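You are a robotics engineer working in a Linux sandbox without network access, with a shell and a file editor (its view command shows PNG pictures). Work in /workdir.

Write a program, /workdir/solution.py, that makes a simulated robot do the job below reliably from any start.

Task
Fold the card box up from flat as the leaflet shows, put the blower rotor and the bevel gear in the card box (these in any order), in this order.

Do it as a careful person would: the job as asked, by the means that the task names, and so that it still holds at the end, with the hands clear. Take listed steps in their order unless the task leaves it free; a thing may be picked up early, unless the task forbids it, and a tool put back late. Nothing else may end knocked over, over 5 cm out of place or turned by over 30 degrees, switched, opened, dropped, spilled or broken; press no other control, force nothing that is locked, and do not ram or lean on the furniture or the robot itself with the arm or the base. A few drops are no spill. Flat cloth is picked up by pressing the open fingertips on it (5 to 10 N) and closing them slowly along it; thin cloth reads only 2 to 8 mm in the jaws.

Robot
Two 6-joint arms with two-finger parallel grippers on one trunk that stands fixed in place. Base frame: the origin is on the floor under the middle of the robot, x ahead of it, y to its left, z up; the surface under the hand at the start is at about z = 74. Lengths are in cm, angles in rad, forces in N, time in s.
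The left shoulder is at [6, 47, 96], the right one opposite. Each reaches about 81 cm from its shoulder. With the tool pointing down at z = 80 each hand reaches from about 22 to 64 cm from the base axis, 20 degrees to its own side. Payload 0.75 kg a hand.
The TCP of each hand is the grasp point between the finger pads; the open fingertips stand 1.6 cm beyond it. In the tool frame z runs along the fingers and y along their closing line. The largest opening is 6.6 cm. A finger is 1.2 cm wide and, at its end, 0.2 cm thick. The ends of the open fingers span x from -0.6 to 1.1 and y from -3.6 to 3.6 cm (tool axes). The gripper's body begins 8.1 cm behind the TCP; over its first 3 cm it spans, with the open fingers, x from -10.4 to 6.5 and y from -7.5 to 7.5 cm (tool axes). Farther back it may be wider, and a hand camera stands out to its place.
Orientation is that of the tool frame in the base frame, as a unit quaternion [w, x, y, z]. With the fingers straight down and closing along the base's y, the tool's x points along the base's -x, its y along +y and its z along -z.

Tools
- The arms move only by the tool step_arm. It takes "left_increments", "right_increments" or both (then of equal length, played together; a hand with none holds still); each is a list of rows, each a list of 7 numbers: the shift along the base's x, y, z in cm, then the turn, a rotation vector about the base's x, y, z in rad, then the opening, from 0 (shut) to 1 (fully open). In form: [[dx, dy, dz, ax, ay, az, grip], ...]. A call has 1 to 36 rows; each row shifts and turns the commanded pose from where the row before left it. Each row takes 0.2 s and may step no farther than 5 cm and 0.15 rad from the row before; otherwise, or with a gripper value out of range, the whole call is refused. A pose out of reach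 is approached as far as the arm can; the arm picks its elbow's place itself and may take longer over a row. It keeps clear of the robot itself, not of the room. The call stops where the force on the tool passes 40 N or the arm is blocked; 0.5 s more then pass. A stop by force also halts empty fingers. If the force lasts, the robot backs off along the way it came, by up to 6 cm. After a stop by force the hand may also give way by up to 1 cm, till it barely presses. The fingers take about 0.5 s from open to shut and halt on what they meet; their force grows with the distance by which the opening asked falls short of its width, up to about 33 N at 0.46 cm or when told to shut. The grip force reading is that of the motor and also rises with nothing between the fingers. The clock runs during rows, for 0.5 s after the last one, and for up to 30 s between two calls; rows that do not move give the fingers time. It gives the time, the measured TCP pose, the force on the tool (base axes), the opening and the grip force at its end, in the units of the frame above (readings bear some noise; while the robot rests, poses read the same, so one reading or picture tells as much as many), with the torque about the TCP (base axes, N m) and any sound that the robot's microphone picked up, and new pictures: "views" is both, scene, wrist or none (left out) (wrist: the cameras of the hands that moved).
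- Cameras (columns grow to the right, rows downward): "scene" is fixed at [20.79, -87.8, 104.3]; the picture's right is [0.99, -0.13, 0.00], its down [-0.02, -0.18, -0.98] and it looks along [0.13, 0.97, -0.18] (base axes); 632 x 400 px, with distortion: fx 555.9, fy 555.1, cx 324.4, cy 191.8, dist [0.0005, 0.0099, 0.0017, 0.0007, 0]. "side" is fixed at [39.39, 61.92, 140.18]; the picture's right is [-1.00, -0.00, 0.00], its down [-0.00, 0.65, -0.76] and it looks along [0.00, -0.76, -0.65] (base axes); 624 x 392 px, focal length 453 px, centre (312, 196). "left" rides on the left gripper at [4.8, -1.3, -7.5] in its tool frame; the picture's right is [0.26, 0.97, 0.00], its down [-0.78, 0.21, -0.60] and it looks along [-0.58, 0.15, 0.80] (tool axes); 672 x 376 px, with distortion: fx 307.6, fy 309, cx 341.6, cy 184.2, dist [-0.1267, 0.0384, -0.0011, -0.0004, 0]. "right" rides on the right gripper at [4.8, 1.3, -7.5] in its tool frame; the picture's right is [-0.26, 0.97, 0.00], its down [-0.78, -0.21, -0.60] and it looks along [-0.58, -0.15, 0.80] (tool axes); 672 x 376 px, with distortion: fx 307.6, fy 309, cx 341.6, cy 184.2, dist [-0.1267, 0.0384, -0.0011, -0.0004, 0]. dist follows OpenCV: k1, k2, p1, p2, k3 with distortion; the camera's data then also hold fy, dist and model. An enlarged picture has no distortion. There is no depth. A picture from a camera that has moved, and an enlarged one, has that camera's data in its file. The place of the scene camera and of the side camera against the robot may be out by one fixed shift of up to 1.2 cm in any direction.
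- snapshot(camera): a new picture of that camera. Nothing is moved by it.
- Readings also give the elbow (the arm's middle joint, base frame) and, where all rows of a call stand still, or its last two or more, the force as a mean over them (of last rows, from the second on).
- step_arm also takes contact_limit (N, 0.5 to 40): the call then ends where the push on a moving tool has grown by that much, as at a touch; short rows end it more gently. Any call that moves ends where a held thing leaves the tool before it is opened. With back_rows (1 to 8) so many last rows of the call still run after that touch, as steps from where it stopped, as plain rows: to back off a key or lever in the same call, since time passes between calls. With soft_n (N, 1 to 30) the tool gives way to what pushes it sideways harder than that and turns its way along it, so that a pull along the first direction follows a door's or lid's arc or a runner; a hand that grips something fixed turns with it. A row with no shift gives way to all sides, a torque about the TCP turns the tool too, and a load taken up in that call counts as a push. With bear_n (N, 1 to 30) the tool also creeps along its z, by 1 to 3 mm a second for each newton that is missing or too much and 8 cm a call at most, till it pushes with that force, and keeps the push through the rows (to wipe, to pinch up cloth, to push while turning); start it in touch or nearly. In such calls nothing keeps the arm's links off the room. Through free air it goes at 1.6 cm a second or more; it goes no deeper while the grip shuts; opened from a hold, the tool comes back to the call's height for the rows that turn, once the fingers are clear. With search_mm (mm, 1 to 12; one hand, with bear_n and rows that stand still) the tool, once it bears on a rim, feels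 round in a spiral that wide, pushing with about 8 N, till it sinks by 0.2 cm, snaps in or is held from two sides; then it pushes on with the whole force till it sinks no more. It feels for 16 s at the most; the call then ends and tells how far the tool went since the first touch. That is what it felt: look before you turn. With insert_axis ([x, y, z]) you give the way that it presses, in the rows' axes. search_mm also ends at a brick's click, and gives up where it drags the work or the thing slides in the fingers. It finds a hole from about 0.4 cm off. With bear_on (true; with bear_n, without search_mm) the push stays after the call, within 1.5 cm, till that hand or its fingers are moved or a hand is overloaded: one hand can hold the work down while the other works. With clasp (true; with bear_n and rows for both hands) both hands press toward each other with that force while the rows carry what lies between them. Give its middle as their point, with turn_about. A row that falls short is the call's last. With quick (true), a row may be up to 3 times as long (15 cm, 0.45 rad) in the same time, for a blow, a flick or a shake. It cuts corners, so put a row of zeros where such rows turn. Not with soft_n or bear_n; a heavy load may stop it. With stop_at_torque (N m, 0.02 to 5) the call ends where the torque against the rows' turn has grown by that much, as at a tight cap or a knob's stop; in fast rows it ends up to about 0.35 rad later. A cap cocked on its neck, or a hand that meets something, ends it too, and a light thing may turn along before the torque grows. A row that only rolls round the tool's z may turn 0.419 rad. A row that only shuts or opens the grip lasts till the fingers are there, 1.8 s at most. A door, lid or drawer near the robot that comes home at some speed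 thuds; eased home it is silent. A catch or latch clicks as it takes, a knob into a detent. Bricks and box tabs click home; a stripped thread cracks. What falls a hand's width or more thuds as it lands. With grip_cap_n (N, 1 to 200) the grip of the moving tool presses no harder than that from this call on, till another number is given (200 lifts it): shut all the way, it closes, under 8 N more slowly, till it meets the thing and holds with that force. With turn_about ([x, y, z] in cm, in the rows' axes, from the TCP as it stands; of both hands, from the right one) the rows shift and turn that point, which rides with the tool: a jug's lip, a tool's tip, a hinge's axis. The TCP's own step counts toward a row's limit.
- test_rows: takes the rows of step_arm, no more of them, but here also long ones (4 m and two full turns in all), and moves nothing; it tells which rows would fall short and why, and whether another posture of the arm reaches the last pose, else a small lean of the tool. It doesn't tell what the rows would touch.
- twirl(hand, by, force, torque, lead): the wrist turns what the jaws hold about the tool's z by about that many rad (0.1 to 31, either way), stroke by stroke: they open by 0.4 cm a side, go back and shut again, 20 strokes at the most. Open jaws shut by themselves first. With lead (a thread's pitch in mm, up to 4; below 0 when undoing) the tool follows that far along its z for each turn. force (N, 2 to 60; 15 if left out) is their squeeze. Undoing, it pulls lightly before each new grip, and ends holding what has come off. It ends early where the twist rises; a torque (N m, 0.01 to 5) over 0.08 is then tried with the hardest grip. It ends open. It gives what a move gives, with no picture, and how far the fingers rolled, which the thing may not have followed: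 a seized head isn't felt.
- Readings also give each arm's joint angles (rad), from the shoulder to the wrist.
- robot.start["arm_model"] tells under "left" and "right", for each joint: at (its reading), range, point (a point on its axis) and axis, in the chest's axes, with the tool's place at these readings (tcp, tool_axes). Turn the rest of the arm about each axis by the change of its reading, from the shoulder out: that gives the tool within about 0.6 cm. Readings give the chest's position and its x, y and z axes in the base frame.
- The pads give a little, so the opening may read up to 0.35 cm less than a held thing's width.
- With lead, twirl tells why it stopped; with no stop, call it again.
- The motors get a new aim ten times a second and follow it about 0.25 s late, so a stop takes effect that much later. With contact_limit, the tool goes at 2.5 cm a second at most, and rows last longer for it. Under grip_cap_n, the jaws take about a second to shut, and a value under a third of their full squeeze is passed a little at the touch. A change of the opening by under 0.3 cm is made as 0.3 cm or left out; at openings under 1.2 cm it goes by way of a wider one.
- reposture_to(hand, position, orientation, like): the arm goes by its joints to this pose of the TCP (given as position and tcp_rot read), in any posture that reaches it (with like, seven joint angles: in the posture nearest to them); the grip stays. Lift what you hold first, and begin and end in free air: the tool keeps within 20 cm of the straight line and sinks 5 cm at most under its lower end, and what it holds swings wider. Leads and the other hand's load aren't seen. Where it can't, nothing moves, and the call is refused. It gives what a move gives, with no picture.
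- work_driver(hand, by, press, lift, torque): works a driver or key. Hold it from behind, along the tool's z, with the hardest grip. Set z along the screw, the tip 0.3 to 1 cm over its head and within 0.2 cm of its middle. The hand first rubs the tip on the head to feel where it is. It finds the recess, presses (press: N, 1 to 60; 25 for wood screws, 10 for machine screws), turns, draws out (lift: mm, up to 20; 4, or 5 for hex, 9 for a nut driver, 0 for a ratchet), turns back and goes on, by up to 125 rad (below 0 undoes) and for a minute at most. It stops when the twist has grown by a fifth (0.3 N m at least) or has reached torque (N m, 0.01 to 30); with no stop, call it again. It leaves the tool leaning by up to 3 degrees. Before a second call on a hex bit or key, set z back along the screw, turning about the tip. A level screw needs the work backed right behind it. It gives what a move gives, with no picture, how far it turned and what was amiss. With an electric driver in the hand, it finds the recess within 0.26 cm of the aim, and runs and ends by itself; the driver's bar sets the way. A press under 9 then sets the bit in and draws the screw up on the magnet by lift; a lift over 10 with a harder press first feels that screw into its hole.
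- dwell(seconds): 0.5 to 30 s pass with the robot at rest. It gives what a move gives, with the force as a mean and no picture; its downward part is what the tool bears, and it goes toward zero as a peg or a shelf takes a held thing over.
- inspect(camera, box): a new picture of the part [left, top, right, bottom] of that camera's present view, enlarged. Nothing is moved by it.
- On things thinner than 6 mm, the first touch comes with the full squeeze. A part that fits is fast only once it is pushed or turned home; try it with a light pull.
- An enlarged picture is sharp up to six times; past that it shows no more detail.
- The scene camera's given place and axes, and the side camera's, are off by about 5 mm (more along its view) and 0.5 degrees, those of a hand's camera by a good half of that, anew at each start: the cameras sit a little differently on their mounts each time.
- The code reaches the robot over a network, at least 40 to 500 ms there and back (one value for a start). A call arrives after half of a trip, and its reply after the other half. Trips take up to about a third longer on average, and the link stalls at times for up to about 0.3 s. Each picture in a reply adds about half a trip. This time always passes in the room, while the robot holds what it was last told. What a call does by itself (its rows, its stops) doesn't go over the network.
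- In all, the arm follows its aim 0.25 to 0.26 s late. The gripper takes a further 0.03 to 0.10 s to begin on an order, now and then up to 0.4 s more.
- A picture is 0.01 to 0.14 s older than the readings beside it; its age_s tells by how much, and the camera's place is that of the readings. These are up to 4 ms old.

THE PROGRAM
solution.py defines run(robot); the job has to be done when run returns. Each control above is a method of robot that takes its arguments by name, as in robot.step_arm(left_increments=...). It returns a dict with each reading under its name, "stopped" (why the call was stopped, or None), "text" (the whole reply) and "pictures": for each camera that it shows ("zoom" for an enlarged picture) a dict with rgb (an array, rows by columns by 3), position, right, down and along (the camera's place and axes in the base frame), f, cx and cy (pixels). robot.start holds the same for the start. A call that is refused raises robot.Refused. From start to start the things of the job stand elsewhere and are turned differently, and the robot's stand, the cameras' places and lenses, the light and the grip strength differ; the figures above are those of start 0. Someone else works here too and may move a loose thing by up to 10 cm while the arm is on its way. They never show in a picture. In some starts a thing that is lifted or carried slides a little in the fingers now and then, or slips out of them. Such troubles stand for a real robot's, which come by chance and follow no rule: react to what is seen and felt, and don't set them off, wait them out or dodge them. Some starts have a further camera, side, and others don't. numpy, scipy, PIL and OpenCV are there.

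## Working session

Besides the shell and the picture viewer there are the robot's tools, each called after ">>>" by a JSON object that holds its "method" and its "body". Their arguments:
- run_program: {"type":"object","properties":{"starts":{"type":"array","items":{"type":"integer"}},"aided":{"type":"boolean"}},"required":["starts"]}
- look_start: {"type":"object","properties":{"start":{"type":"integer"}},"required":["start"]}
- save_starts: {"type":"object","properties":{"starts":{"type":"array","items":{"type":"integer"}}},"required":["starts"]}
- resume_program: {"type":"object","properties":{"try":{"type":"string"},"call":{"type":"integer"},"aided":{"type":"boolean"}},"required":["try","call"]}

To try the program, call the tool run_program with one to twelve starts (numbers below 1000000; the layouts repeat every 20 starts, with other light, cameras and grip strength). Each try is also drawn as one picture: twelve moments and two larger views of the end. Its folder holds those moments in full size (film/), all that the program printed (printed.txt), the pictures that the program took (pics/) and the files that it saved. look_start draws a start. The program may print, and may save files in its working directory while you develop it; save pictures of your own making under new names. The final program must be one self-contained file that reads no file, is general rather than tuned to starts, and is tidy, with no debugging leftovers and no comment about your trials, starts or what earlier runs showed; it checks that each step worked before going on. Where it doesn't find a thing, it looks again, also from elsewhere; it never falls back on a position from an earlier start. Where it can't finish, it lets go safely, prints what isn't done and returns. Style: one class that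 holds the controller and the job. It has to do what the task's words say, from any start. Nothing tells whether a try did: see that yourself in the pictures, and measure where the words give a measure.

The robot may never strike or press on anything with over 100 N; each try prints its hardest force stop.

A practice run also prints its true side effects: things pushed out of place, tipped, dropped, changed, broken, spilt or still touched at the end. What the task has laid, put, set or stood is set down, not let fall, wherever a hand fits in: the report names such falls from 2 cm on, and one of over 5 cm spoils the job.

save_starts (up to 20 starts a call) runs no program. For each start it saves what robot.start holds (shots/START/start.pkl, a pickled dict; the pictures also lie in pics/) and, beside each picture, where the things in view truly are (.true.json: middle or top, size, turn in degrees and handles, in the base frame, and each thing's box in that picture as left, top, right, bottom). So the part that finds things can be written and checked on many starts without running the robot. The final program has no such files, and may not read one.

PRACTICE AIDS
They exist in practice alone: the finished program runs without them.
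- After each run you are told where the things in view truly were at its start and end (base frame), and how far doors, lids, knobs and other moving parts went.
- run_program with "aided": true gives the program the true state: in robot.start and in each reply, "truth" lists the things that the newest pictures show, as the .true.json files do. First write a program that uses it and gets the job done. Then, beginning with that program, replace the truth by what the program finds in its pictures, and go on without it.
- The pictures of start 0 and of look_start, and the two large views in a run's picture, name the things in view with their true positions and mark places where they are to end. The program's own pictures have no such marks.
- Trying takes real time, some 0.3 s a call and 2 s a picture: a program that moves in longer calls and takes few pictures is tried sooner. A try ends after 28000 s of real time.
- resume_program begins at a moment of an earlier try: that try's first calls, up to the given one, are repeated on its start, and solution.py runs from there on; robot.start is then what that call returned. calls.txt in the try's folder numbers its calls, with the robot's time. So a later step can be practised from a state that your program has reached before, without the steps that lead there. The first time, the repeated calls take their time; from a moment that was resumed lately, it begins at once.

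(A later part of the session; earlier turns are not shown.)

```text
start 155: the program ran to its end; ended at 719 s after 446 calls; force stops 1, the hardest at 44 N; side effects: none; picture: runs/124_start155/film.png
truly, at the start (base frame, cm): card box middle [29.7, 26.9, 74.1], turned -93.0 degrees; blower rotor middle [27.6, -15.2, 75.7], turned -64.0 degrees; card box inside top [30.0, 26.8, 74.3], turned -93.0 degrees; bevel gear middle [34.8, -11.7, 75.6], turned -64.0 degrees; card box left back ear middle [40.1, 39.7, 74.1], turned to 0.0 degrees (shut 90.0, open 0.0); card box back wall middle [39.5, 26.3, 74.1], turned to 0.0 degrees (shut 90.0, open 0.0); card box right inner wall middle [28.4, 6.0, 74.1], turned to 0.0 degrees (shut 90.0, open 0.0); card box left outer wall middle [30.5, 40.8, 74.1], turned to 0.0 degrees (shut 90.0, open 0.0); card box right wall top middle [28.6, 9.4, 74.1], turned to 0.0 degrees (shut 90.0, open 0.0); card box left wall top middle [30.7, 44.3, 74.1], turned to 0.0 degrees (shut 90.0, open 0.0); card box right outer wall middle [28.8, 12.9, 74.1], turned to 0.0 degrees (shut 90.0, open 0.0); card box left inner wall middle [30.9, 47.7, 74.1], turned to 0.0 degrees (shut 90.0, open 0.0); order tray middle [31.2, -13.5, 74.6], turned -64.0 degrees; card box right back ear middle [38.5, 12.8, 74.1], turned to 0.0 degrees (shut 90.0, open 0.0); card box right front ear middle [19.2, 14.0, 74.1], turned to 0.0 degrees (shut 90.0, open 0.0); card box left front ear middle [20.8, 40.9, 74.1], turned to 0.0 degrees (shut 90.0, open 0.0)
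truly, at the end (base frame, cm): card box middle [32.6, 8.2, 74.1], turned -90.0 degrees; blower rotor middle [32.0, 9.7, 75.6], turned -154.0 degrees; card box inside top [33.0, 8.2, 74.3], turned -90.0 degrees; bevel gear middle [32.1, 4.4, 75.5], turned -64.0 degrees; card box left wall top middle [32.6, 18.7, 80.5], turned to 89.2 degrees (shut 90.0, open 0.0); card box left outer wall middle [32.6, 19.0, 77.3], turned to 89.5 degrees (shut 90.0, open 0.0); card box left front ear middle [28.7, 18.7, 77.4], turned to 89.5 degrees (shut 90.0, open 0.0); card box left inner wall middle [32.6, 18.3, 77.4], turned to 90.2 degrees (shut 90.0, open 0.0); card box left back ear middle [36.3, 18.7, 77.3], turned to 89.6 degrees (shut 90.0, open 0.0); order tray middle [30.2, -13.3, 74.6], turned -64.0 degrees; card box front wall middle [25.7, 8.2, 77.3], turned to 85.9 degrees (shut 90.0, open 0.0); card box back wall middle [39.4, 8.2, 77.3], turned to 87.7 degrees (shut 90.0, open 0.0); card box right wall top middle [32.6, -2.3, 80.5], turned to 87.7 degrees (shut 90.0, open 0.0); card box right outer wall middle [32.6, -2.7, 77.3], turned to 89.5 degrees (shut 90.0, open 0.0); card box right front ear middle [28.7, -2.3, 77.4], turned to 89.5 degrees (shut 90.0, open 0.0); card box right inner wall middle [32.6, -2.0, 77.4], turned to 91.6 degrees (shut 90.0, open 0.0)
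truly, parts that move: card box left back ear turns from 90 (shut) to 0 (open) degrees: 0 at the start, -27.2 to 152.6 on the way, 89.6 at the end; card box back wall turns from 90 (shut) to 0 (open) degrees: 0 at the start, 0 to 146.2 on the way, 87.7 at the end; card box right inner wall turns from 90 (shut) to 0 (open) degrees: 0 at the start, 0 to 108.5 on the way, 91.6 at the end; card box left outer wall turns from 90 (shut) to 0 (open) degrees: 0 at the start, 0 to 90.5 on the way, 89.5 at the end; card box right wall top turns from 90 (shut) to 0 (open) degrees: 0 at the start, 0 to 98.3 on the way, 87.7 at the end; card box left wall top turns from 90 (shut) to 0 (open) degrees: 0 at the start, 0 to 98.8 on the way, 89.2 at the end; card box right outer wall turns from 90 (shut) to 0 (open) degrees: 0 at the start, 0 to 90.4 on the way, 89.5 at the end; card box left inner wall turns from 90 (shut) to 0 (open) degrees: 0 at the start, 0 to 108.5 on the way, 90.2 at the end
The box is folded and both parts are in it.

start 156: the program ran to its end; ended at 537 s after 347 calls; force stops 0; side effects: none; picture: runs/124_start156/film.png
truly, at the start (base frame, cm): card box middle [32.5, 16.1, 74.1], turned -82.0 degrees; blower rotor middle [33.3, -22.5, 75.7], turned 11.0 degrees; card box inside top [32.9, 16.1, 74.3], turned -82.0 degrees; bevel gear middle [31.7, -14.7, 75.6], turned 11.0 degrees; card box right inner wall middle [35.5, -4.6, 74.1], turned to 0.0 degrees (shut 90.0, open 0.0); order tray middle [32.5, -18.6, 74.6], turned 11.0 degrees; card box right wall top middle [35.0, -1.2, 74.1], turned to 0.0 degrees (shut 90.0, open 0.0); card box right outer wall middle [34.5, 2.2, 74.1], turned to 0.0 degrees (shut 90.0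, open 0.0); card box right front ear middle [24.9, 1.3, 74.1], turned to 0.0 degrees (shut 90.0, open 0.0); card box right back ear middle [44.0, 4.2, 74.1], turned to 0.0 degrees (shut 90.0, open 0.0); card box left outer wall middle [30.4, 29.9, 74.1], turned to 0.0 degrees (shut 90.0, open 0.0); card box back wall middle [42.2, 17.5, 74.1], turned to 0.0 degrees (shut 90.0, open 0.0); card box left back ear middle [40.0, 30.8, 74.1], turned to 0.0 degrees (shut 90.0, open 0.0); card box left wall top middle [29.9, 33.4, 74.1], turned to 0.0 degrees (shut 90.0, open 0.0); card box front wall middle [22.7, 14.6, 74.1], turned to 0.0 degrees (shut 90.0, open 0.0); card box left front ear middle [20.9, 28.0, 74.1], turned to 0.0 degrees (shut 90.0, open 0.0)
truly, at the end (base frame, cm): card box middle [32.8, 5.8, 74.1], turned -90.0 degrees; blower rotor middle [32.9, 7.5, 75.6], turned 12.0 degrees; card box inside top [33.2, 5.8, 74.3], turned -90.0 degrees; bevel gear middle [33.0, 2.1, 75.5], turned 8.0 degrees; card box left wall top middle [32.8, 16.3, 80.4], turned to 94.7 degrees (shut 90.0, open 0.0); card box left front ear middle [28.9, 16.3, 77.4], turned to 89.6 degrees (shut 90.0, open 0.0); card box left outer wall middle [32.8, 16.7, 77.3], turned to 89.6 degrees (shut 90.0, open 0.0); card box left inner wall middle [32.8, 16.0, 77.3], turned to 84.6 degrees (shut 90.0, open 0.0); card box left back ear middle [36.5, 16.3, 77.3], turned to 89.6 degrees (shut 90.0, open 0.0); order tray middle [33.4, -19.0, 74.6], turned 10.0 degrees; card box right wall top middle [32.9, -4.7, 80.5], turned to 87.9 degrees (shut 90.0, open 0.0); card box right outer wall middle [32.9, -5.0, 77.3], turned to 89.5 degrees (shut 90.0, open 0.0); card box right front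 ear middle [29.0, -4.7, 77.4], turned to 89.5 degrees (shut 90.0, open 0.0); card box front wall middle [25.9, 5.8, 77.3], turned to 86.0 degrees (shut 90.0, open 0.0); card box right inner wall middle [32.8, -4.3, 77.4], turned to 91.5 degrees (shut 90.0, open 0.0); card box right back ear middle [36.6, -4.7, 77.3], turned to 89.6 degrees (shut 90.0, open 0.0)
truly, parts that move: card box right inner wall turns from 90 (shut) to 0 (open) degrees: 0 at the start, 0 to 108.8 on the way, 91.5 at the end; card box right wall top turns from 90 (shut) to 0 (open) degrees: 0 at the start, 0 to 99 on the way, 87.9 at the end; card box right outer wall turns from 90 (shut) to 0 (open) degrees: 0 at the start, 0 to 90.5 on the way, 89.5 at the end; card box right front ear turns from 90 (shut) to 0 (open) degrees: 0 at the start, -22.9 to 147 on the way, 89.5 at the end; card box right back ear turns from 90 (shut) to 0 (open) degrees: 0 at the start, -20.4 to 160.7 on the way, 89.6 at the end; card box left outer wall turns from 90 (shut) to 0 (open) degrees: 0 at the start, 0 to 90.5 on the way, 89.6 at the end; card box back wall turns from 90 (shut) to 0 (open) degrees: 0 at the start, 0 to 143.7 on the way, 88.1 at the end; card box left back ear turns from 90 (shut) to 0 (open) degrees: 0 at the start, -20.4 to 148.1 on the way, 89.6 at the end
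The box is folded and both parts are in it.

start 157: the program ran to its end; ended at 744 s after 358 calls; force stops 0; side effects: none; picture: runs/124_start157/film.png
truly, at the start (base frame, cm): card box middle [42.1, -2.4, 74.1], turned -83.0 degrees; blower rotor middle [34.5, -32.3, 75.7], turned 45.0 degrees; card box inside top [42.5, -2.3, 74.3], turned -83.0 degrees; bevel gear middle [28.9, -26.6, 75.6], turned 45.0 degrees; card box left front ear middle [30.7, 9.7, 74.1], turned to 0.0 degrees (shut 90.0, open 0.0); card box front wall middle [32.3, -3.6, 74.1], turned to 0.0 degrees (shut 90.0, open 0.0); card box left outer wall middle [40.2, 11.5, 74.1], turned to 0.0 degrees (shut 90.0, open 0.0); card box left wall top middle [39.8, 15.0, 74.1], turned to 0.0 degrees (shut 90.0, open 0.0); card box left inner wall middle [39.3, 18.4, 74.1], turned to 0.0 degrees (shut 90.0, open 0.0); card box left back ear middle [49.9, 12.3, 74.1], turned to 0.0 degrees (shut 90.0, open 0.0); card box back wall middle [51.8, -1.1, 74.1], turned to 0.0 degrees (shut 90.0, open 0.0); order tray middle [31.7, -29.4, 74.6], turned 45.0 degrees; card box right inner wall middle [44.8, -23.1, 74.1], turned to 0.0 degrees (shut 90.0, open 0.0); card box right front ear middle [34.2, -17.0, 74.1], turned to 0.0 degrees (shut 90.0, open 0.0); card box right wall top middle [44.4, -19.7, 74.1], turned to 0.0 degrees (shut 90.0, open 0.0); card box right outer wall middle [43.9, -16.2, 74.1], turned to 0.0 degrees (shut 90.0, open 0.0)
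truly, at the end (base frame, cm): card box middle [33.3, 6.4, 74.1], turned -92.0 degrees; blower rotor middle [33.6, 8.1, 75.6], turned 46.0 degrees; card box inside top [33.7, 6.4, 74.3], turned -92.0 degrees; bevel gear middle [33.6, 2.6, 75.5], turned -47.0 degrees; card box left wall top middle [33.6, 16.9, 80.5], turned to 86.9 degrees (shut 90.0, open 0.0); card box left front ear middle [29.7, 17.0, 77.4], turned to 89.6 degrees (shut 90.0, open 0.0); card box left outer wall middle [33.6, 17.3, 77.3], turned to 89.5 degrees (shut 90.0, open 0.0); card box left inner wall middle [33.6, 16.5, 77.4], turned to 92.4 degrees (shut 90.0, open 0.0); card box left back ear middle [37.4, 16.8, 77.3], turned to 89.6 degrees (shut 90.0, open 0.0); order tray middle [31.8, -30.0, 74.6], turned 45.0 degrees; card box right wall top middle [33.0, -4.1, 80.4], turned to 94.6 degrees (shut 90.0, open 0.0); card box front wall middle [26.5, 6.6, 77.3], turned to 86.4 degrees (shut 90.0, open 0.0); card box right outer wall middle [33.0, -4.5, 77.3], turned to 89.6 degrees (shut 90.0, open 0.0); card box right front ear middle [29.2, -4.0, 77.4], turned to 89.6 degrees (shut 90.0, open 0.0); card box right inner wall middle [33.0, -3.7, 77.3], turned to 84.7 degrees (shut 90.0, open 0.0); card box back wall middle [40.1, 6.2, 77.3], turned to 87.4 degrees (shut 90.0, open 0.0)
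truly, parts that move: card box left front ear turns from 90 (shut) to 0 (open) degrees: 0 at the start, -24.1 to 149.4 on the way, 89.6 at the end; card box front wall turns from 90 (shut) to 0 (open) degrees: 0 at the start, 0 to 145.1 on the way, 86.4 at the end; card box left outer wall turns from 90 (shut) to 0 (open) degrees: 0 at the start, 0 to 90.5 on the way, 89.5 at the end; card box left wall top turns from 90 (shut) to 0 (open) degrees: 0 at the start, 0 to 99.8 on the way, 86.9 at the end; card box left inner wall turns from 90 (shut) to 0 (open) degrees: 0 at the start, 0 to 109.2 on the way, 92.4 at the end; card box left back ear turns from 90 (shut) to 0 (open) degrees: 0 at the start, -27.4 to 146.7 on the way, 89.6 at the end; card box back wall turns from 90 (shut) to 0 (open) degrees: 0 at the start, 0 to 146.2 on the way, 87.4 at the end; card box right inner wall turns from 90 (shut) to 0 (open) degrees: 0 at the start, 0 to 108.4 on the way, 84.7 at the end
The box is folded and both parts are in it.

start 158: the program ran to its end; ended at 618 s after 394 calls; force stops 0; side effects: none; picture: runs/124_start158/film.png
truly, at the start (base frame, cm): card box middle [36.0, 7.2, 74.1], turned -59.0 degrees; blower rotor middle [32.6, -25.8, 75.7], turned -79.0 degrees; card box inside top [36.4, 7.4, 74.3], turned -59.0 degrees; bevel gear middle [40.4, -24.3, 75.6], turned -79.0 degrees; folded teal t-shirt middle [52.2, -40.0, 79.2], turned -90.0 degrees; order tray middle [36.5, -25.1, 74.6], turned -79.0 degrees; card box left outer wall middle [28.8, 19.2, 74.1], turned to 0.0 degrees (shut 90.0, open 0.0); card box back wall middle [44.4, 12.2, 74.1], turned to 0.0 degrees (shut 90.0, open 0.0); card box front wall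 middle [27.6, 2.1, 74.1], turned to 0.0 degrees (shut 90.0, open 0.0); folded teal t-shirt middle [53.3, -40.1, 77.1], turned -89.0 degrees; card box left wall top middle [27.0, 22.2, 74.1], turned to 0.0 degrees (shut 90.0, open 0.0); card box left back ear middle [37.4, 23.7, 74.1], turned to 0.0 degrees (shut 90.0, open 0.0); card box left front ear middle [20.8, 13.8, 74.1], turned to 0.0 degrees (shut 90.0, open 0.0); folded teal t-shirt middle [52.4, -39.8, 75.0], turned -91.0 degrees; card box left inner wall middle [25.3, 25.1, 74.1], turned to 0.0 degrees (shut 90.0, open 0.0); card box right outer wall middle [43.2, -4.8, 74.1], turned to 0.0 degrees (shut 90.0, open 0.0)
truly, at the end (base frame, cm): card box middle [32.2, 6.2, 74.1], turned -89.0 degrees; blower rotor middle [32.3, 8.1, 75.6], turned -76.0 degrees; card box inside top [32.6, 6.2, 74.3], turned -89.0 degrees; bevel gear middle [32.3, 2.2, 75.5], turned -80.0 degrees; card box left wall top middle [32.0, 16.7, 80.4], turned to 94.1 degrees (shut 90.0, open 0.0); card box left outer wall middle [32.0, 17.0, 77.3], turned to 89.6 degrees (shut 90.0, open 0.0); card box left front ear middle [28.2, 16.6, 77.3], turned to 89.6 degrees (shut 90.0, open 0.0); card box left inner wall middle [32.0, 16.3, 77.3], turned to 85.3 degrees (shut 90.0, open 0.0); card box left back ear middle [35.8, 16.7, 77.3], turned to 89.6 degrees (shut 90.0, open 0.0); order tray middle [36.6, -25.0, 74.6], turned -79.0 degrees; card box right wall top middle [32.3, -4.4, 80.5], turned to 87.4 degrees (shut 90.0, open 0.0); card box front wall middle [25.3, 6.1, 77.3], turned to 86.8 degrees (shut 90.0, open 0.0); card box right outer wall middle [32.3, -4.7, 77.3], turned to 89.5 degrees (shut 90.0, open 0.0); card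 box right front ear middle [28.4, -4.4, 77.3], turned to 89.6 degrees (shut 90.0, open 0.0); card box right inner wall middle [32.3, -4.0, 77.4], turned to 92.0 degrees (shut 90.0, open 0.0); card box back wall middle [38.9, 6.2, 77.3], turned to 88.5 degrees (shut 90.0, open 0.0)
truly, parts that move: card box left outer wall turns from 90 (shut) to 0 (open) degrees: 0 at the start, -0.1 to 90.5 on the way, 89.6 at the end; card box back wall turns from 90 (shut) to 0 (open) degrees: 0 at the start, 0 to 142.2 on the way, 88.5 at the end; card box front wall turns from 90 (shut) to 0 (open) degrees: 0 at the start, 0 to 146.9 on the way, 86.8 at the end; card box left wall top turns from 90 (shut) to 0 (open) degrees: 0 at the start, 0 to 98.7 on the way, 94.1 at the end; card box left back ear turns from 90 (shut) to 0 (open) degrees: 0 at the start, -15.8 to 144.9 on the way, 89.6 at the end; card box left front ear turns from 90 (shut) to 0 (open) degrees: 0 at the start, -27.9 to 145.2 on the way, 89.6 at the end; card box left inner wall turns from 90 (shut) to 0 (open) degrees: 0 at the start, 0 to 110.6 on the way, 85.3 at the end; card box right outer wall turns from 90 (shut) to 0 (open) degrees: 0 at the start, -0.1 to 90.5 on the way, 89.5 at the end
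The box is folded and both parts are in it.

start 160: the program ran to its end; ended at 616 s after 381 calls; force stops 1, the hardest at 40 N; side effects: none; picture: runs/124_start160/film.png
truly, at the start (base frame, cm): card box middle [35.4, 0.5, 74.1], turned -54.0 degrees; blower rotor middle [32.0, -25.2, 75.7], turned -102.0 degrees; card box inside top [35.7, 0.7, 74.3], turned -54.0 degrees; bevel gear middle [39.9, -26.9, 75.6], turned -102.0 degrees; order tray middle [35.9, -26.0, 74.6], turned -102.0 degrees; card box right front ear middle [35.5, -16.1, 74.1], turned to 0.0 degrees (shut 90.0, open 0.0); folded teal t-shirt middle [57.2, -40.0, 79.2], turned -90.0 degrees; card box right inner wall middle [47.7, -16.4, 74.1], turned to 0.0 degrees (shut 90.0, open 0.0); card box right wall top middle [45.7, -13.6, 74.1], turned to 0.0 degrees (shut 90.0, open 0.0); folded teal t-shirt middle [58.3, -40.1, 77.1], turned -89.0 degrees; card box right outer wall middle [43.7, -10.8, 74.1], turned to 0.0 degrees (shut 90.0, open 0.0); folded teal t-shirt middle [57.4, -39.8, 75.0], turned -91.0 degrees; card box left outer wall middle [27.1, 11.8, 74.1], turned to 0.0 degrees (shut 90.0, open 0.0); card box left front ear middle [19.6, 5.7, 74.1], turned to 0.0 degrees (shut 90.0, open 0.0); card box front wall middle [27.5, -5.3, 74.1], turned to 0.0 degrees (shut 90.0, open 0.0); card box left wall top middle [25.0, 14.6, 74.1], turned to 0.0 degrees (shut 90.0, open 0.0)
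truly, at the end (base frame, cm): card box middle [31.9, 6.5, 74.1], turned -87.0 degrees; blower rotor middle [31.9, 8.3, 75.6], turned -102.0 degrees; card box inside top [32.3, 6.5, 74.3], turned -87.0 degrees; bevel gear middle [31.7, 2.5, 75.5], turned -104.0 degrees; card box left wall top middle [31.3, 17.0, 80.4], turned to 93.6 degrees (shut 90.0, open 0.0); card box left outer wall middle [31.3, 17.4, 77.3], turned to 89.6 degrees (shut 90.0, open 0.0); card box left inner wall middle [31.3, 16.6, 77.3], turned to 85.7 degrees (shut 90.0, open 0.0); card box left back ear middle [35.1, 17.2, 77.3], turned to 89.6 degrees (shut 90.0, open 0.0); order tray middle [34.1, -26.2, 74.6], turned -103.0 degrees; card box right wall top middle [32.5, -4.0, 80.4], turned to 93.5 degrees (shut 90.0, open 0.0); card box front wall middle [25.1, 6.1, 77.3], turned to 87.0 degrees (shut 90.0, open 0.0); card box right outer wall middle [32.5, -4.3, 77.3], turned to 89.6 degrees (shut 90.0, open 0.0); card box back wall middle [38.7, 6.9, 77.3], turned to 87.5 degrees (shut 90.0, open 0.0); card box right front ear middle [28.7, -4.2, 77.3], turned to 89.6 degrees (shut 90.0, open 0.0); card box right inner wall middle [32.5, -3.6, 77.3], turned to 85.9 degrees (shut 90.0, open 0.0); card box right back ear middle [36.3, -3.8, 77.3], turned to 89.6 degrees (shut 90.0, open 0.0)
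truly, parts that move: card box right front ear turns from 90 (shut) to 0 (open) degrees: 0 at the start, -28.8 to 147.3 on the way, 89.6 at the end; card box right inner wall turns from 90 (shut) to 0 (open) degrees: 0 at the start, 0 to 110.3 on the way, 85.9 at the end; card box right wall top turns from 90 (shut) to 0 (open) degrees: 0 at the start, 0 to 99.9 on the way, 93.5 at the end; card box right outer wall turns from 90 (shut) to 0 (open) degrees: 0 at the start, 0 to 90.4 on the way, 89.6 at the end; card box left outer wall turns from 90 (shut) to 0 (open) degrees: 0 at the start, 0 to 90.5 on the way, 89.6 at the end; card box left front ear turns from 90 (shut) to 0 (open) degrees: 0 at the start, -28.8 to 150 on the way, 89.6 at the end; card box front wall turns from 90 (shut) to 0 (open) degrees: 0 at the start, 0 to 147.2 on the way, 87 at the end; card box left wall top turns from 90 (shut) to 0 (open) degrees: 0 at the start, 0 to 98.7 on the way, 93.6 at the end
The box is folded and both parts are in it.

start 162: the program ran to its end; ended at 637 s after 369 calls; force stops 0; side effects: none; picture: runs/124_start162/film.png
truly, at the start (base frame, cm): card box middle [41.0, 17.5, 74.1], turned -110.0 degrees; blower rotor middle [34.1, -12.5, 75.7], turned -86.0 degrees; card box inside top [41.3, 17.3, 74.3], turned -110.0 degrees; bevel gear middle [42.1, -11.8, 75.6], turned -86.0 degrees; order tray middle [38.1, -12.2, 74.6], turned -86.0 degrees; card box front wall middle [31.7, 20.8, 74.1], turned to 0.0 degrees (shut 90.0, open 0.0); card box right inner wall middle [33.8, -2.2, 74.1], turned to 0.0 degrees (shut 90.0, open 0.0); card box left front ear middle [36.5, 33.4, 74.1], turned to 0.0 degrees (shut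 90.0, open 0.0); card box right wall top middle [35.0, 1.0, 74.1], turned to 0.0 degrees (shut 90.0, open 0.0); card box left outer wall middle [45.8, 30.6, 74.1], turned to 0.0 degrees (shut 90.0, open 0.0); card box back wall middle [50.2, 14.1, 74.1], turned to 0.0 degrees (shut 90.0, open 0.0); card box right front ear middle [27.3, 8.1, 74.1], turned to 0.0 degrees (shut 90.0, open 0.0); card box right outer wall middle [36.2, 4.3, 74.1], turned to 0.0 degrees (shut 90.0, open 0.0); card box left wall top middle [46.9, 33.9, 74.1], turned to 0.0 degrees (shut 90.0, open 0.0); card box right back ear middle [45.4, 1.5, 74.1], turned to 0.0 degrees (shut 90.0, open 0.0); card box left back ear middle [54.7, 26.8, 74.1], turned to 0.0 degrees (shut 90.0, open 0.0)
truly, at the end (base frame, cm): card box middle [32.9, 6.0, 74.1], turned -91.0 degrees; blower rotor middle [32.7, 7.8, 75.6], turned -81.0 degrees; bevel gear middle [32.6, 2.1, 75.5], turned -88.0 degrees; card box left wall top middle [33.1, 16.5, 80.5], turned to 90.4 degrees (shut 90.0, open 0.0); card box left front ear middle [29.3, 16.6, 77.3], turned to 89.6 degrees (shut 90.0, open 0.0); card box left outer wall middle [33.1, 16.9, 77.3], turned to 89.5 degrees (shut 90.0, open 0.0); card box left inner wall middle [33.1, 16.2, 77.3], turned to 88.9 degrees (shut 90.0, open 0.0); card box left back ear middle [36.9, 16.4, 77.3], turned to 89.6 degrees (shut 90.0, open 0.0); card box right wall top middle [32.6, -4.5, 80.5], turned to 86.3 degrees (shut 90.0, open 0.0); order tray middle [37.4, -12.2, 74.6], turned -86.0 degrees; card box front wall middle [26.1, 6.2, 77.3], turned to 87.3 degrees (shut 90.0, open 0.0); card box right outer wall middle [32.6, -4.8, 77.3], turned to 89.5 degrees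 (shut 90.0, open 0.0); card box right inner wall middle [32.6, -4.1, 77.4], turned to 93.0 degrees (shut 90.0, open 0.0); card box right back ear middle [36.4, -4.6, 77.3], turned to 89.6 degrees (shut 90.0, open 0.0); card box back wall middle [39.6, 5.8, 77.3], turned to 88.1 degrees (shut 90.0, open 0.0); folded teal t-shirt middle [62.2, -30.0, 79.2], turned -90.0 degrees
truly, parts that move: card box front wall turns from 90 (shut) to 0 (open) degrees: 0 at the start, 0 to 147.4 on the way, 87.3 at the end; card box right inner wall turns from 90 (shut) to 0 (open) degrees: 0 at the start, 0 to 108.9 on the way, 93 at the end; card box left front ear turns from 90 (shut) to 0 (open) degrees: 0 at the start, -29.8 to 153.2 on the way, 89.6 at the end; card box right wall top turns from 90 (shut) to 0 (open) degrees: 0 at the start, 0 to 99.6 on the way, 86.3 at the end; card box left outer wall turns from 90 (shut) to 0 (open) degrees: 0 at the start, 0 to 90.4 on the way, 89.5 at the end; card box back wall turns from 90 (shut) to 0 (open) degrees: 0 at the start, 0 to 146.8 on the way, 88.1 at the end; card box right front ear turns from 90 (shut) to 0 (open) degrees: 0 at the start, -29.8 to 149.5 on the way, 89.6 at the end; card box right outer wall turns from 90 (shut) to 0 (open) degrees: 0 at the start, -0.4 to 90.5 on the way, 89.5 at the end
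The box is folded and both parts are in it.

start 165: the program ran to its end; ended at 685 s after 360 calls; force stops 0; side effects: none; picture: runs/124_start165/film.png
truly, at the start (base frame, cm): card box middle [42.6, 13.8, 74.1], turned -64.0 degrees; blower rotor middle [39.5, -24.9, 75.7], turned -79.0 degrees; card box inside top [43.0, 14.0, 74.3], turned -64.0 degrees; bevel gear middle [47.4, -23.4, 75.6], turned -79.0 degrees; order tray middle [43.5, -24.1, 74.6], turned -79.0 degrees; card box right front ear middle [39.9, -2.6, 74.1], turned to 0.0 degrees (shut 90.0, open 0.0); card box right inner wall middle [51.8, -5.0, 74.1], turned to 0.0 degrees (shut 90.0, open 0.0); card box right wall top middle [50.3, -1.9, 74.1], turned to 0.0 degrees (shut 90.0, open 0.0); card box right outer wall middle [48.8, 1.2, 74.1], turned to 0.0 degrees (shut 90.0, open 0.0); card box front wall middle [33.8, 9.4, 74.1], turned to 0.0 degrees (shut 90.0, open 0.0); card box left front ear middle [28.0, 21.6, 74.1], turned to 0.0 degrees (shut 90.0, open 0.0); card box right back ear middle [57.2, 5.9, 74.1], turned to 0.0 degrees (shut 90.0, open 0.0); card box left outer wall middle [36.4, 26.3, 74.1], turned to 0.0 degrees (shut 90.0, open 0.0); folded teal t-shirt middle [62.2, -40.0, 79.2], turned -90.0 degrees; card box left wall top middle [34.9, 29.5, 74.1], turned to 0.0 degrees (shut 90.0, open 0.0); folded teal t-shirt middle [63.3, -40.1, 77.1], turned -89.0 degrees
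truly, at the end (base frame, cm): card box middle [32.4, 6.0, 74.2], turned -93.0 degrees; blower rotor middle [32.1, 7.8, 75.6], turned -78.0 degrees; card box inside top [32.8, 6.0, 74.3], turned -93.0 degrees; bevel gear middle [31.8, 2.1, 75.5], turned -81.0 degrees; card box left wall top middle [32.9, 16.5, 80.4], turned to 94.8 degrees (shut 90.0, open 0.0); card box left outer wall middle [32.9, 16.9, 77.3], turned to 89.6 degrees (shut 90.0, open 0.0); card box left front ear middle [29.0, 16.7, 77.3], turned to 89.6 degrees (shut 90.0, open 0.0); card box left inner wall middle [32.8, 16.2, 77.3], turned to 84.5 degrees (shut 90.0, open 0.0); card box left back ear middle [36.7, 16.4, 77.3], turned to 89.6 degrees (shut 90.0, open 0.0); order tray middle [41.7, -23.9, 74.6], turned -80.0 degrees; card box right wall top middle [31.9, -4.5, 80.4], turned to 94.6 degrees (shut 90.0, open 0.0); card box front wall middle [25.6, 6.3, 77.3], turned to 86.8 degrees (shut 90.0, open 0.0); card box right outer wall middle [31.9, -4.8, 77.3], turned to 89.6 degrees (shut 90.0, open 0.0); card box back wall middle [39.2, 5.7, 77.3], turned to 87.3 degrees (shut 90.0, open 0.0); card box right front ear middle [28.1, -4.3, 77.3], turned to 89.6 degrees (shut 90.0, open 0.0); card box right back ear middle [35.7, -4.6, 77.3], turned to 89.6 degrees (shut 90.0, open 0.0)
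truly, parts that move: card box right front ear turns from 90 (shut) to 0 (open) degrees: 0 at the start, -26 to 149.9 on the way, 89.6 at the end; card box right inner wall turns from 90 (shut) to 0 (open) degrees: 0 at the start, 0 to 110.4 on the way, 84.7 at the end; card box right wall top turns from 90 (shut) to 0 (open) degrees: 0 at the start, 0 to 99.2 on the way, 94.6 at the end; card box right outer wall turns from 90 (shut) to 0 (open) degrees: 0 at the start, 0 to 90.5 on the way, 89.6 at the end; card box front wall turns from 90 (shut) to 0 (open) degrees: 0 at the start, 0 to 145.7 on the way, 86.8 at the end; card box left front ear turns from 90 (shut) to 0 (open) degrees: 0 at the start, -26 to 147.8 on the way, 89.6 at the end; card box right back ear turns from 90 (shut) to 0 (open) degrees: 0 at the start, -23.5 to 160.1 on the way, 89.6 at the end; card box left outer wall turns from 90 (shut) to 0 (open) degrees: 0 at the start, 0 to 90.4 on the way, 89.6 at the end
The box is folded and both parts are in it.

start 168: the program ran to its end; ended at 587 s after 364 calls; force stops 0; side effects: none; picture: runs/124_start168/film.png
truly, at the start (base frame, cm): card box middle [28.0, 8.8, 74.1], turned -107.0 degrees; blower rotor middle [26.7, -22.7, 75.7], turned -97.0 degrees; card box inside top [28.3, 8.7, 74.3], turned -107.0 degrees; bevel gear middle [34.6, -23.7, 75.6], turned -97.0 degrees; card box back wall middle [37.4, 6.0, 74.1], turned to 0.0 degrees (shut 90.0, open 0.0); card box left outer wall middle [32.0, 22.2, 74.1], turned to 0.0 degrees (shut 90.0, open 0.0); card box left back ear middle [41.1, 18.9, 74.1], turned to 0.0 degrees (shut 90.0, open 0.0); card box left wall top middle [33.0, 25.5, 74.1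], turned to 0.0 degrees (shut 90.0, open 0.0); card box front wall middle [18.6, 11.6, 74.1], turned to 0.0 degrees (shut 90.0, open 0.0); card box left front ear middle [22.6, 24.5, 74.1], turned to 0.0 degrees (shut 90.0, open 0.0); card box left inner wall middle [34.0, 28.8, 74.1], turned to 0.0 degrees (shut 90.0, open 0.0); card box right back ear middle [33.4, -6.9, 74.1], turned to 0.0 degrees (shut 90.0, open 0.0); card box right outer wall middle [23.9, -4.6, 74.1], turned to 0.0 degrees (shut 90.0, open 0.0); card box right wall top middle [22.9, -8.0, 74.1], turned to 0.0 degrees (shut 90.0, open 0.0); order tray middle [30.7, -23.2, 74.6], turned -97.0 degrees; card box right front ear middle [14.8, -1.4, 74.1], turned to 0.0 degrees (shut 90.0, open 0.0)
truly, at the end (base frame, cm): card box middle [32.2, 6.2, 74.1], turned -90.0 degrees; blower rotor middle [32.6, 8.2, 75.6], turned 174.0 degrees; card box inside top [32.6, 6.2, 74.3], turned -90.0 degrees; bevel gear middle [32.4, 2.3, 75.5], turned -95.0 degrees; card box left wall top middle [32.3, 16.8, 80.5], turned to 89.4 degrees (shut 90.0, open 0.0); card box left outer wall middle [32.3, 17.1, 77.3], turned to 89.5 degrees (shut 90.0, open 0.0); card box left front ear middle [28.4, 16.8, 77.4], turned to 89.5 degrees (shut 90.0, open 0.0); card box left inner wall middle [32.3, 16.4, 77.4], turned to 89.9 degrees (shut 90.0, open 0.0); card box left back ear middle [36.1, 16.7, 77.3], turned to 89.6 degrees (shut 90.0, open 0.0); order tray middle [30.5, -23.2, 74.6], turned -97.0 degrees; card box right wall top middle [32.2, -4.3, 80.5], turned to 88.2 degrees (shut 90.0, open 0.0); card box front wall middle [25.4, 6.2, 77.3], turned to 86.1 degrees (shut 90.0, open 0.0); card box right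 outer wall middle [32.2, -4.6, 77.3], turned to 89.5 degrees (shut 90.0, open 0.0); card box back wall middle [39.0, 6.2, 77.3], turned to 87.3 degrees (shut 90.0, open 0.0); card box right inner wall middle [32.2, -3.9, 77.4], turned to 91.2 degrees (shut 90.0, open 0.0); card box right back ear middle [36.0, -4.3, 77.3], turned to 89.6 degrees (shut 90.0, open 0.0)
truly, parts that move: card box back wall turns from 90 (shut) to 0 (open) degrees: 0 at the start, 0 to 147.3 on the way, 87.3 at the end; card box left outer wall turns from 90 (shut) to 0 (open) degrees: 0 at the start, -0.2 to 90.5 on the way, 89.5 at the end; card box left back ear turns from 90 (shut) to 0 (open) degrees: 0 at the start, -29.3 to 149.4 on the way, 89.6 at the end; card box left wall top turns from 90 (shut) to 0 (open) degrees: 0 at the start, 0 to 98.4 on the way, 89.4 at the end; card box front wall turns from 90 (shut) to 0 (open) degrees: 0 at the start, 0 to 144.7 on the way, 86.1 at the end; card box left front ear turns from 90 (shut) to 0 (open) degrees: 0 at the start, -23.3 to 147 on the way, 89.5 at the end; card box left inner wall turns from 90 (shut) to 0 (open) degrees: 0 at the start, -0.1 to 109.5 on the way, 89.9 at the end; card box right back ear turns from 90 (shut) to 0 (open) degrees: 0 at the start, -29.3 to 164.2 on the way, 89.6 at the end
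The box is folded and both parts are in it.

start 169: the program ran to its end; ended at 620 s after 361 calls; force stops 0; side effects: none; picture: runs/124_start169/film.png
truly, at the start (base frame, cm): card box middle [34.0, 18.8, 74.1], turned -67.0 degrees; blower rotor middle [38.0, -21.7, 75.7], turned -68.0 degrees; card box inside top [34.4, 19.0, 74.3], turned -67.0 degrees; bevel gear middle [45.4, -18.6, 75.6], turned -68.0 degrees; card box front wall middle [24.9, 15.0, 74.1], turned to 0.0 degrees (shut 90.0, open 0.0); card box right outer wall middle [39.4, 6.0, 74.1], turned to 0.0 degrees (shut 90.0, open 0.0); card box right front ear middle [30.3, 2.7, 74.1], turned to 0.0 degrees (shut 90.0, open 0.0); card box back wall middle [43.0, 22.7, 74.1], turned to 0.0 degrees (shut 90.0, open 0.0); card box right wall top middle [40.8, 2.7, 74.1], turned to 0.0 degrees (shut 90.0, open 0.0); order tray middle [41.7, -20.1, 74.6], turned -68.0 degrees; card box right back ear middle [48.2, 10.2, 74.1], turned to 0.0 degrees (shut 90.0, open 0.0); card box right inner wall middle [42.1, -0.4, 74.1], turned to 0.0 degrees (shut 90.0, open 0.0); card box left outer wall middle [28.5, 31.7, 74.1], turned to 0.0 degrees (shut 90.0, open 0.0); card box left front ear middle [19.8, 27.5, 74.1], turned to 0.0 degrees (shut 90.0, open 0.0); card box left back ear middle [37.6, 35.0, 74.1], turned to 0.0 degrees (shut 90.0, open 0.0); card box left wall top middle [27.2, 35.0, 74.1], turned to 0.0 degrees (shut 90.0, open 0.0)
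truly, at the end (base frame, cm): card box middle [33.0, 6.6, 74.1], turned -93.0 degrees; blower rotor middle [33.0, 8.3, 75.6], turned -68.0 degrees; card box inside top [33.4, 6.5, 74.3], turned -93.0 degrees; bevel gear middle [32.8, 2.8, 75.5], turned -66.0 degrees; card box left wall top middle [33.6, 17.1, 80.5], turned to 85.3 degrees (shut 90.0, open 0.0); card box left front ear middle [29.8, 17.3, 77.3], turned to 89.6 degrees (shut 90.0, open 0.0); card box left outer wall middle [33.6, 17.4, 77.3], turned to 89.6 degrees (shut 90.0, open 0.0); card box left inner wall middle [33.6, 16.7, 77.4], turned to 94.0 degrees (shut 90.0, open 0.0); card box left back ear middle [37.3, 16.8, 77.3], turned to 89.6 degrees (shut 90.0, open 0.0); order tray middle [41.0, -20.0, 74.6], turned -67.0 degrees; card box right wall top middle [32.3, -4.0, 80.5], turned to 87.6 degrees (shut 90.0, open 0.0); card box front wall middle [26.2, 6.9, 77.3], turned to 87.3 degrees (shut 90.0, open 0.0); card box right outer wall middle [32.3, -4.3, 77.3], turned to 89.5 degrees (shut 90.0, open 0.0); card box back wall middle [39.7, 6.2, 77.3], turned to 87.7 degrees (shut 90.0, open 0.0); card box right front ear middle [28.5, -3.7, 77.3], turned to 89.6 degrees (shut 90.0, open 0.0); card box right inner wall middle [32.4, -3.6, 77.4], turned to 91.8 degrees (shut 90.0, open 0.0)
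truly, parts that move: card box front wall turns from 90 (shut) to 0 (open) degrees: 0 at the start, 0 to 146.9 on the way, 87.3 at the end; card box right outer wall turns from 90 (shut) to 0 (open) degrees: 0 at the start, 0 to 90.5 on the way, 89.5 at the end; card box right front ear turns from 90 (shut) to 0 (open) degrees: 0 at the start, -27.9 to 152.6 on the way, 89.6 at the end; card box back wall turns from 90 (shut) to 0 (open) degrees: 0 at the start, 0 to 144.5 on the way, 87.7 at the end; card box right wall top turns from 90 (shut) to 0 (open) degrees: 0 at the start, 0 to 98.6 on the way, 87.6 at the end; card box right back ear turns from 90 (shut) to 0 (open) degrees: 0 at the start, -22.5 to 159.7 on the way, 89.6 at the end; card box right inner wall turns from 90 (shut) to 0 (open) degrees: 0 at the start, 0 to 108.1 on the way, 91.8 at the end; card box left outer wall turns from 90 (shut) to 0 (open) degrees: 0 at the start, 0 to 90.5 on the way, 89.6 at the end
The box is folded and both parts are in it.
```

```bash
cd /workdir && md5sum solution.py final_124.bak runs/124_start169/solution.py && python3 -m py_compile solution.py && grep -n "^import\|^from\|^class\|^def run" solution.py | tr '\n' ';'; echo; grep -n -i "truth\|pickle\|imwrite\|[^_.]open(\|#D\|start [0-9]\|trial\|debug\|print(" solution.py; grep -c "" solution.py; cat runs/124_start*/printed.txt | sort | uniq -c; python3 - <<'E'
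import glob
import numpy as np
from PIL import Image, ImageDraw
ims=[]
for d in sorted(glob.glob('/workdir/runs/124_start*')):
    f=sorted(glob.glob(d+'/film/*.png'))[-1]
    a=np.array(Image.open(f).convert('RGB').resize((400,253)))/255.
    im=Image.fromarray((255*a**.75).astype('uint8')); ImageDraw.Draw(im).text((5,5),d[-3:],fill=(255,0,0)); ims.append(im)
W=Image.new('RGB',(1600,759))
for i,im in enumerate(ims): W.paste(im,((i%4)*400,(i//4)*253))
W.save('/workdir/ends124.png')
E
```

```text
09f787f206e6a7e86fbe42c1bd9f08de  solution.py
09f787f206e6a7e86fbe42c1bd9f08de  final_124.bak
09f787f206e6a7e86fbe42c1bd9f08de  runs/124_start169/solution.py
7:import collections;8:import contextlib;9:import copy;10:import itertools;11:import math;12:from types import SimpleNamespace;14:import cv2;15:import numpy as np;16:from scipy.ndimage import map_coordinates;17:from scipy.spatial.transform import Rotation;462:class BoxJob:;1329:def run(robot):;
1326:        print(f"Not done: {'; '.join(left)} ({trouble})." if left else "The box is folded and both parts are in it.")
1331
     12 The box is folded and both parts are in it.
```

View /workdir/ends124.png

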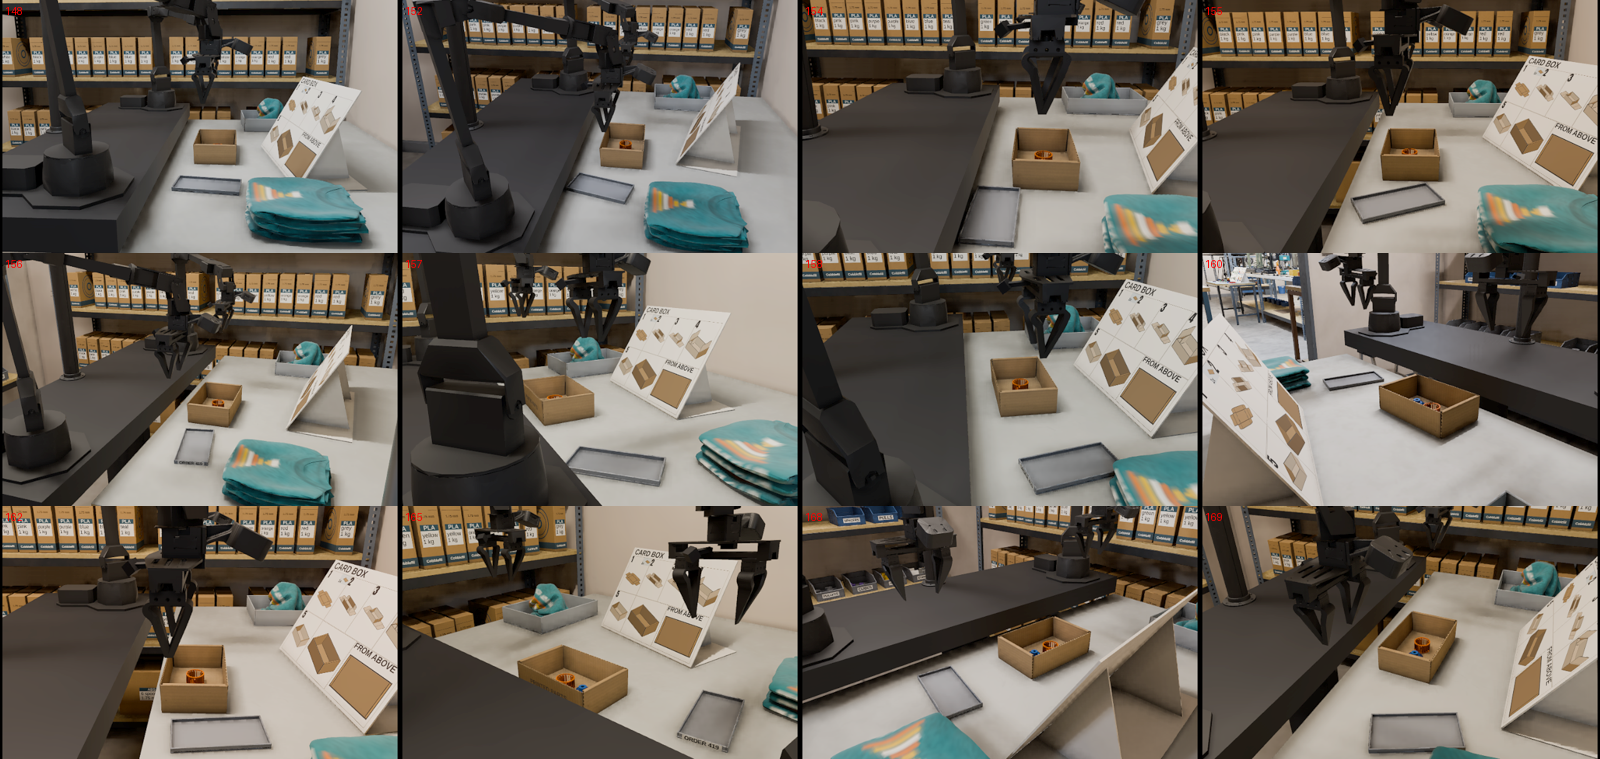

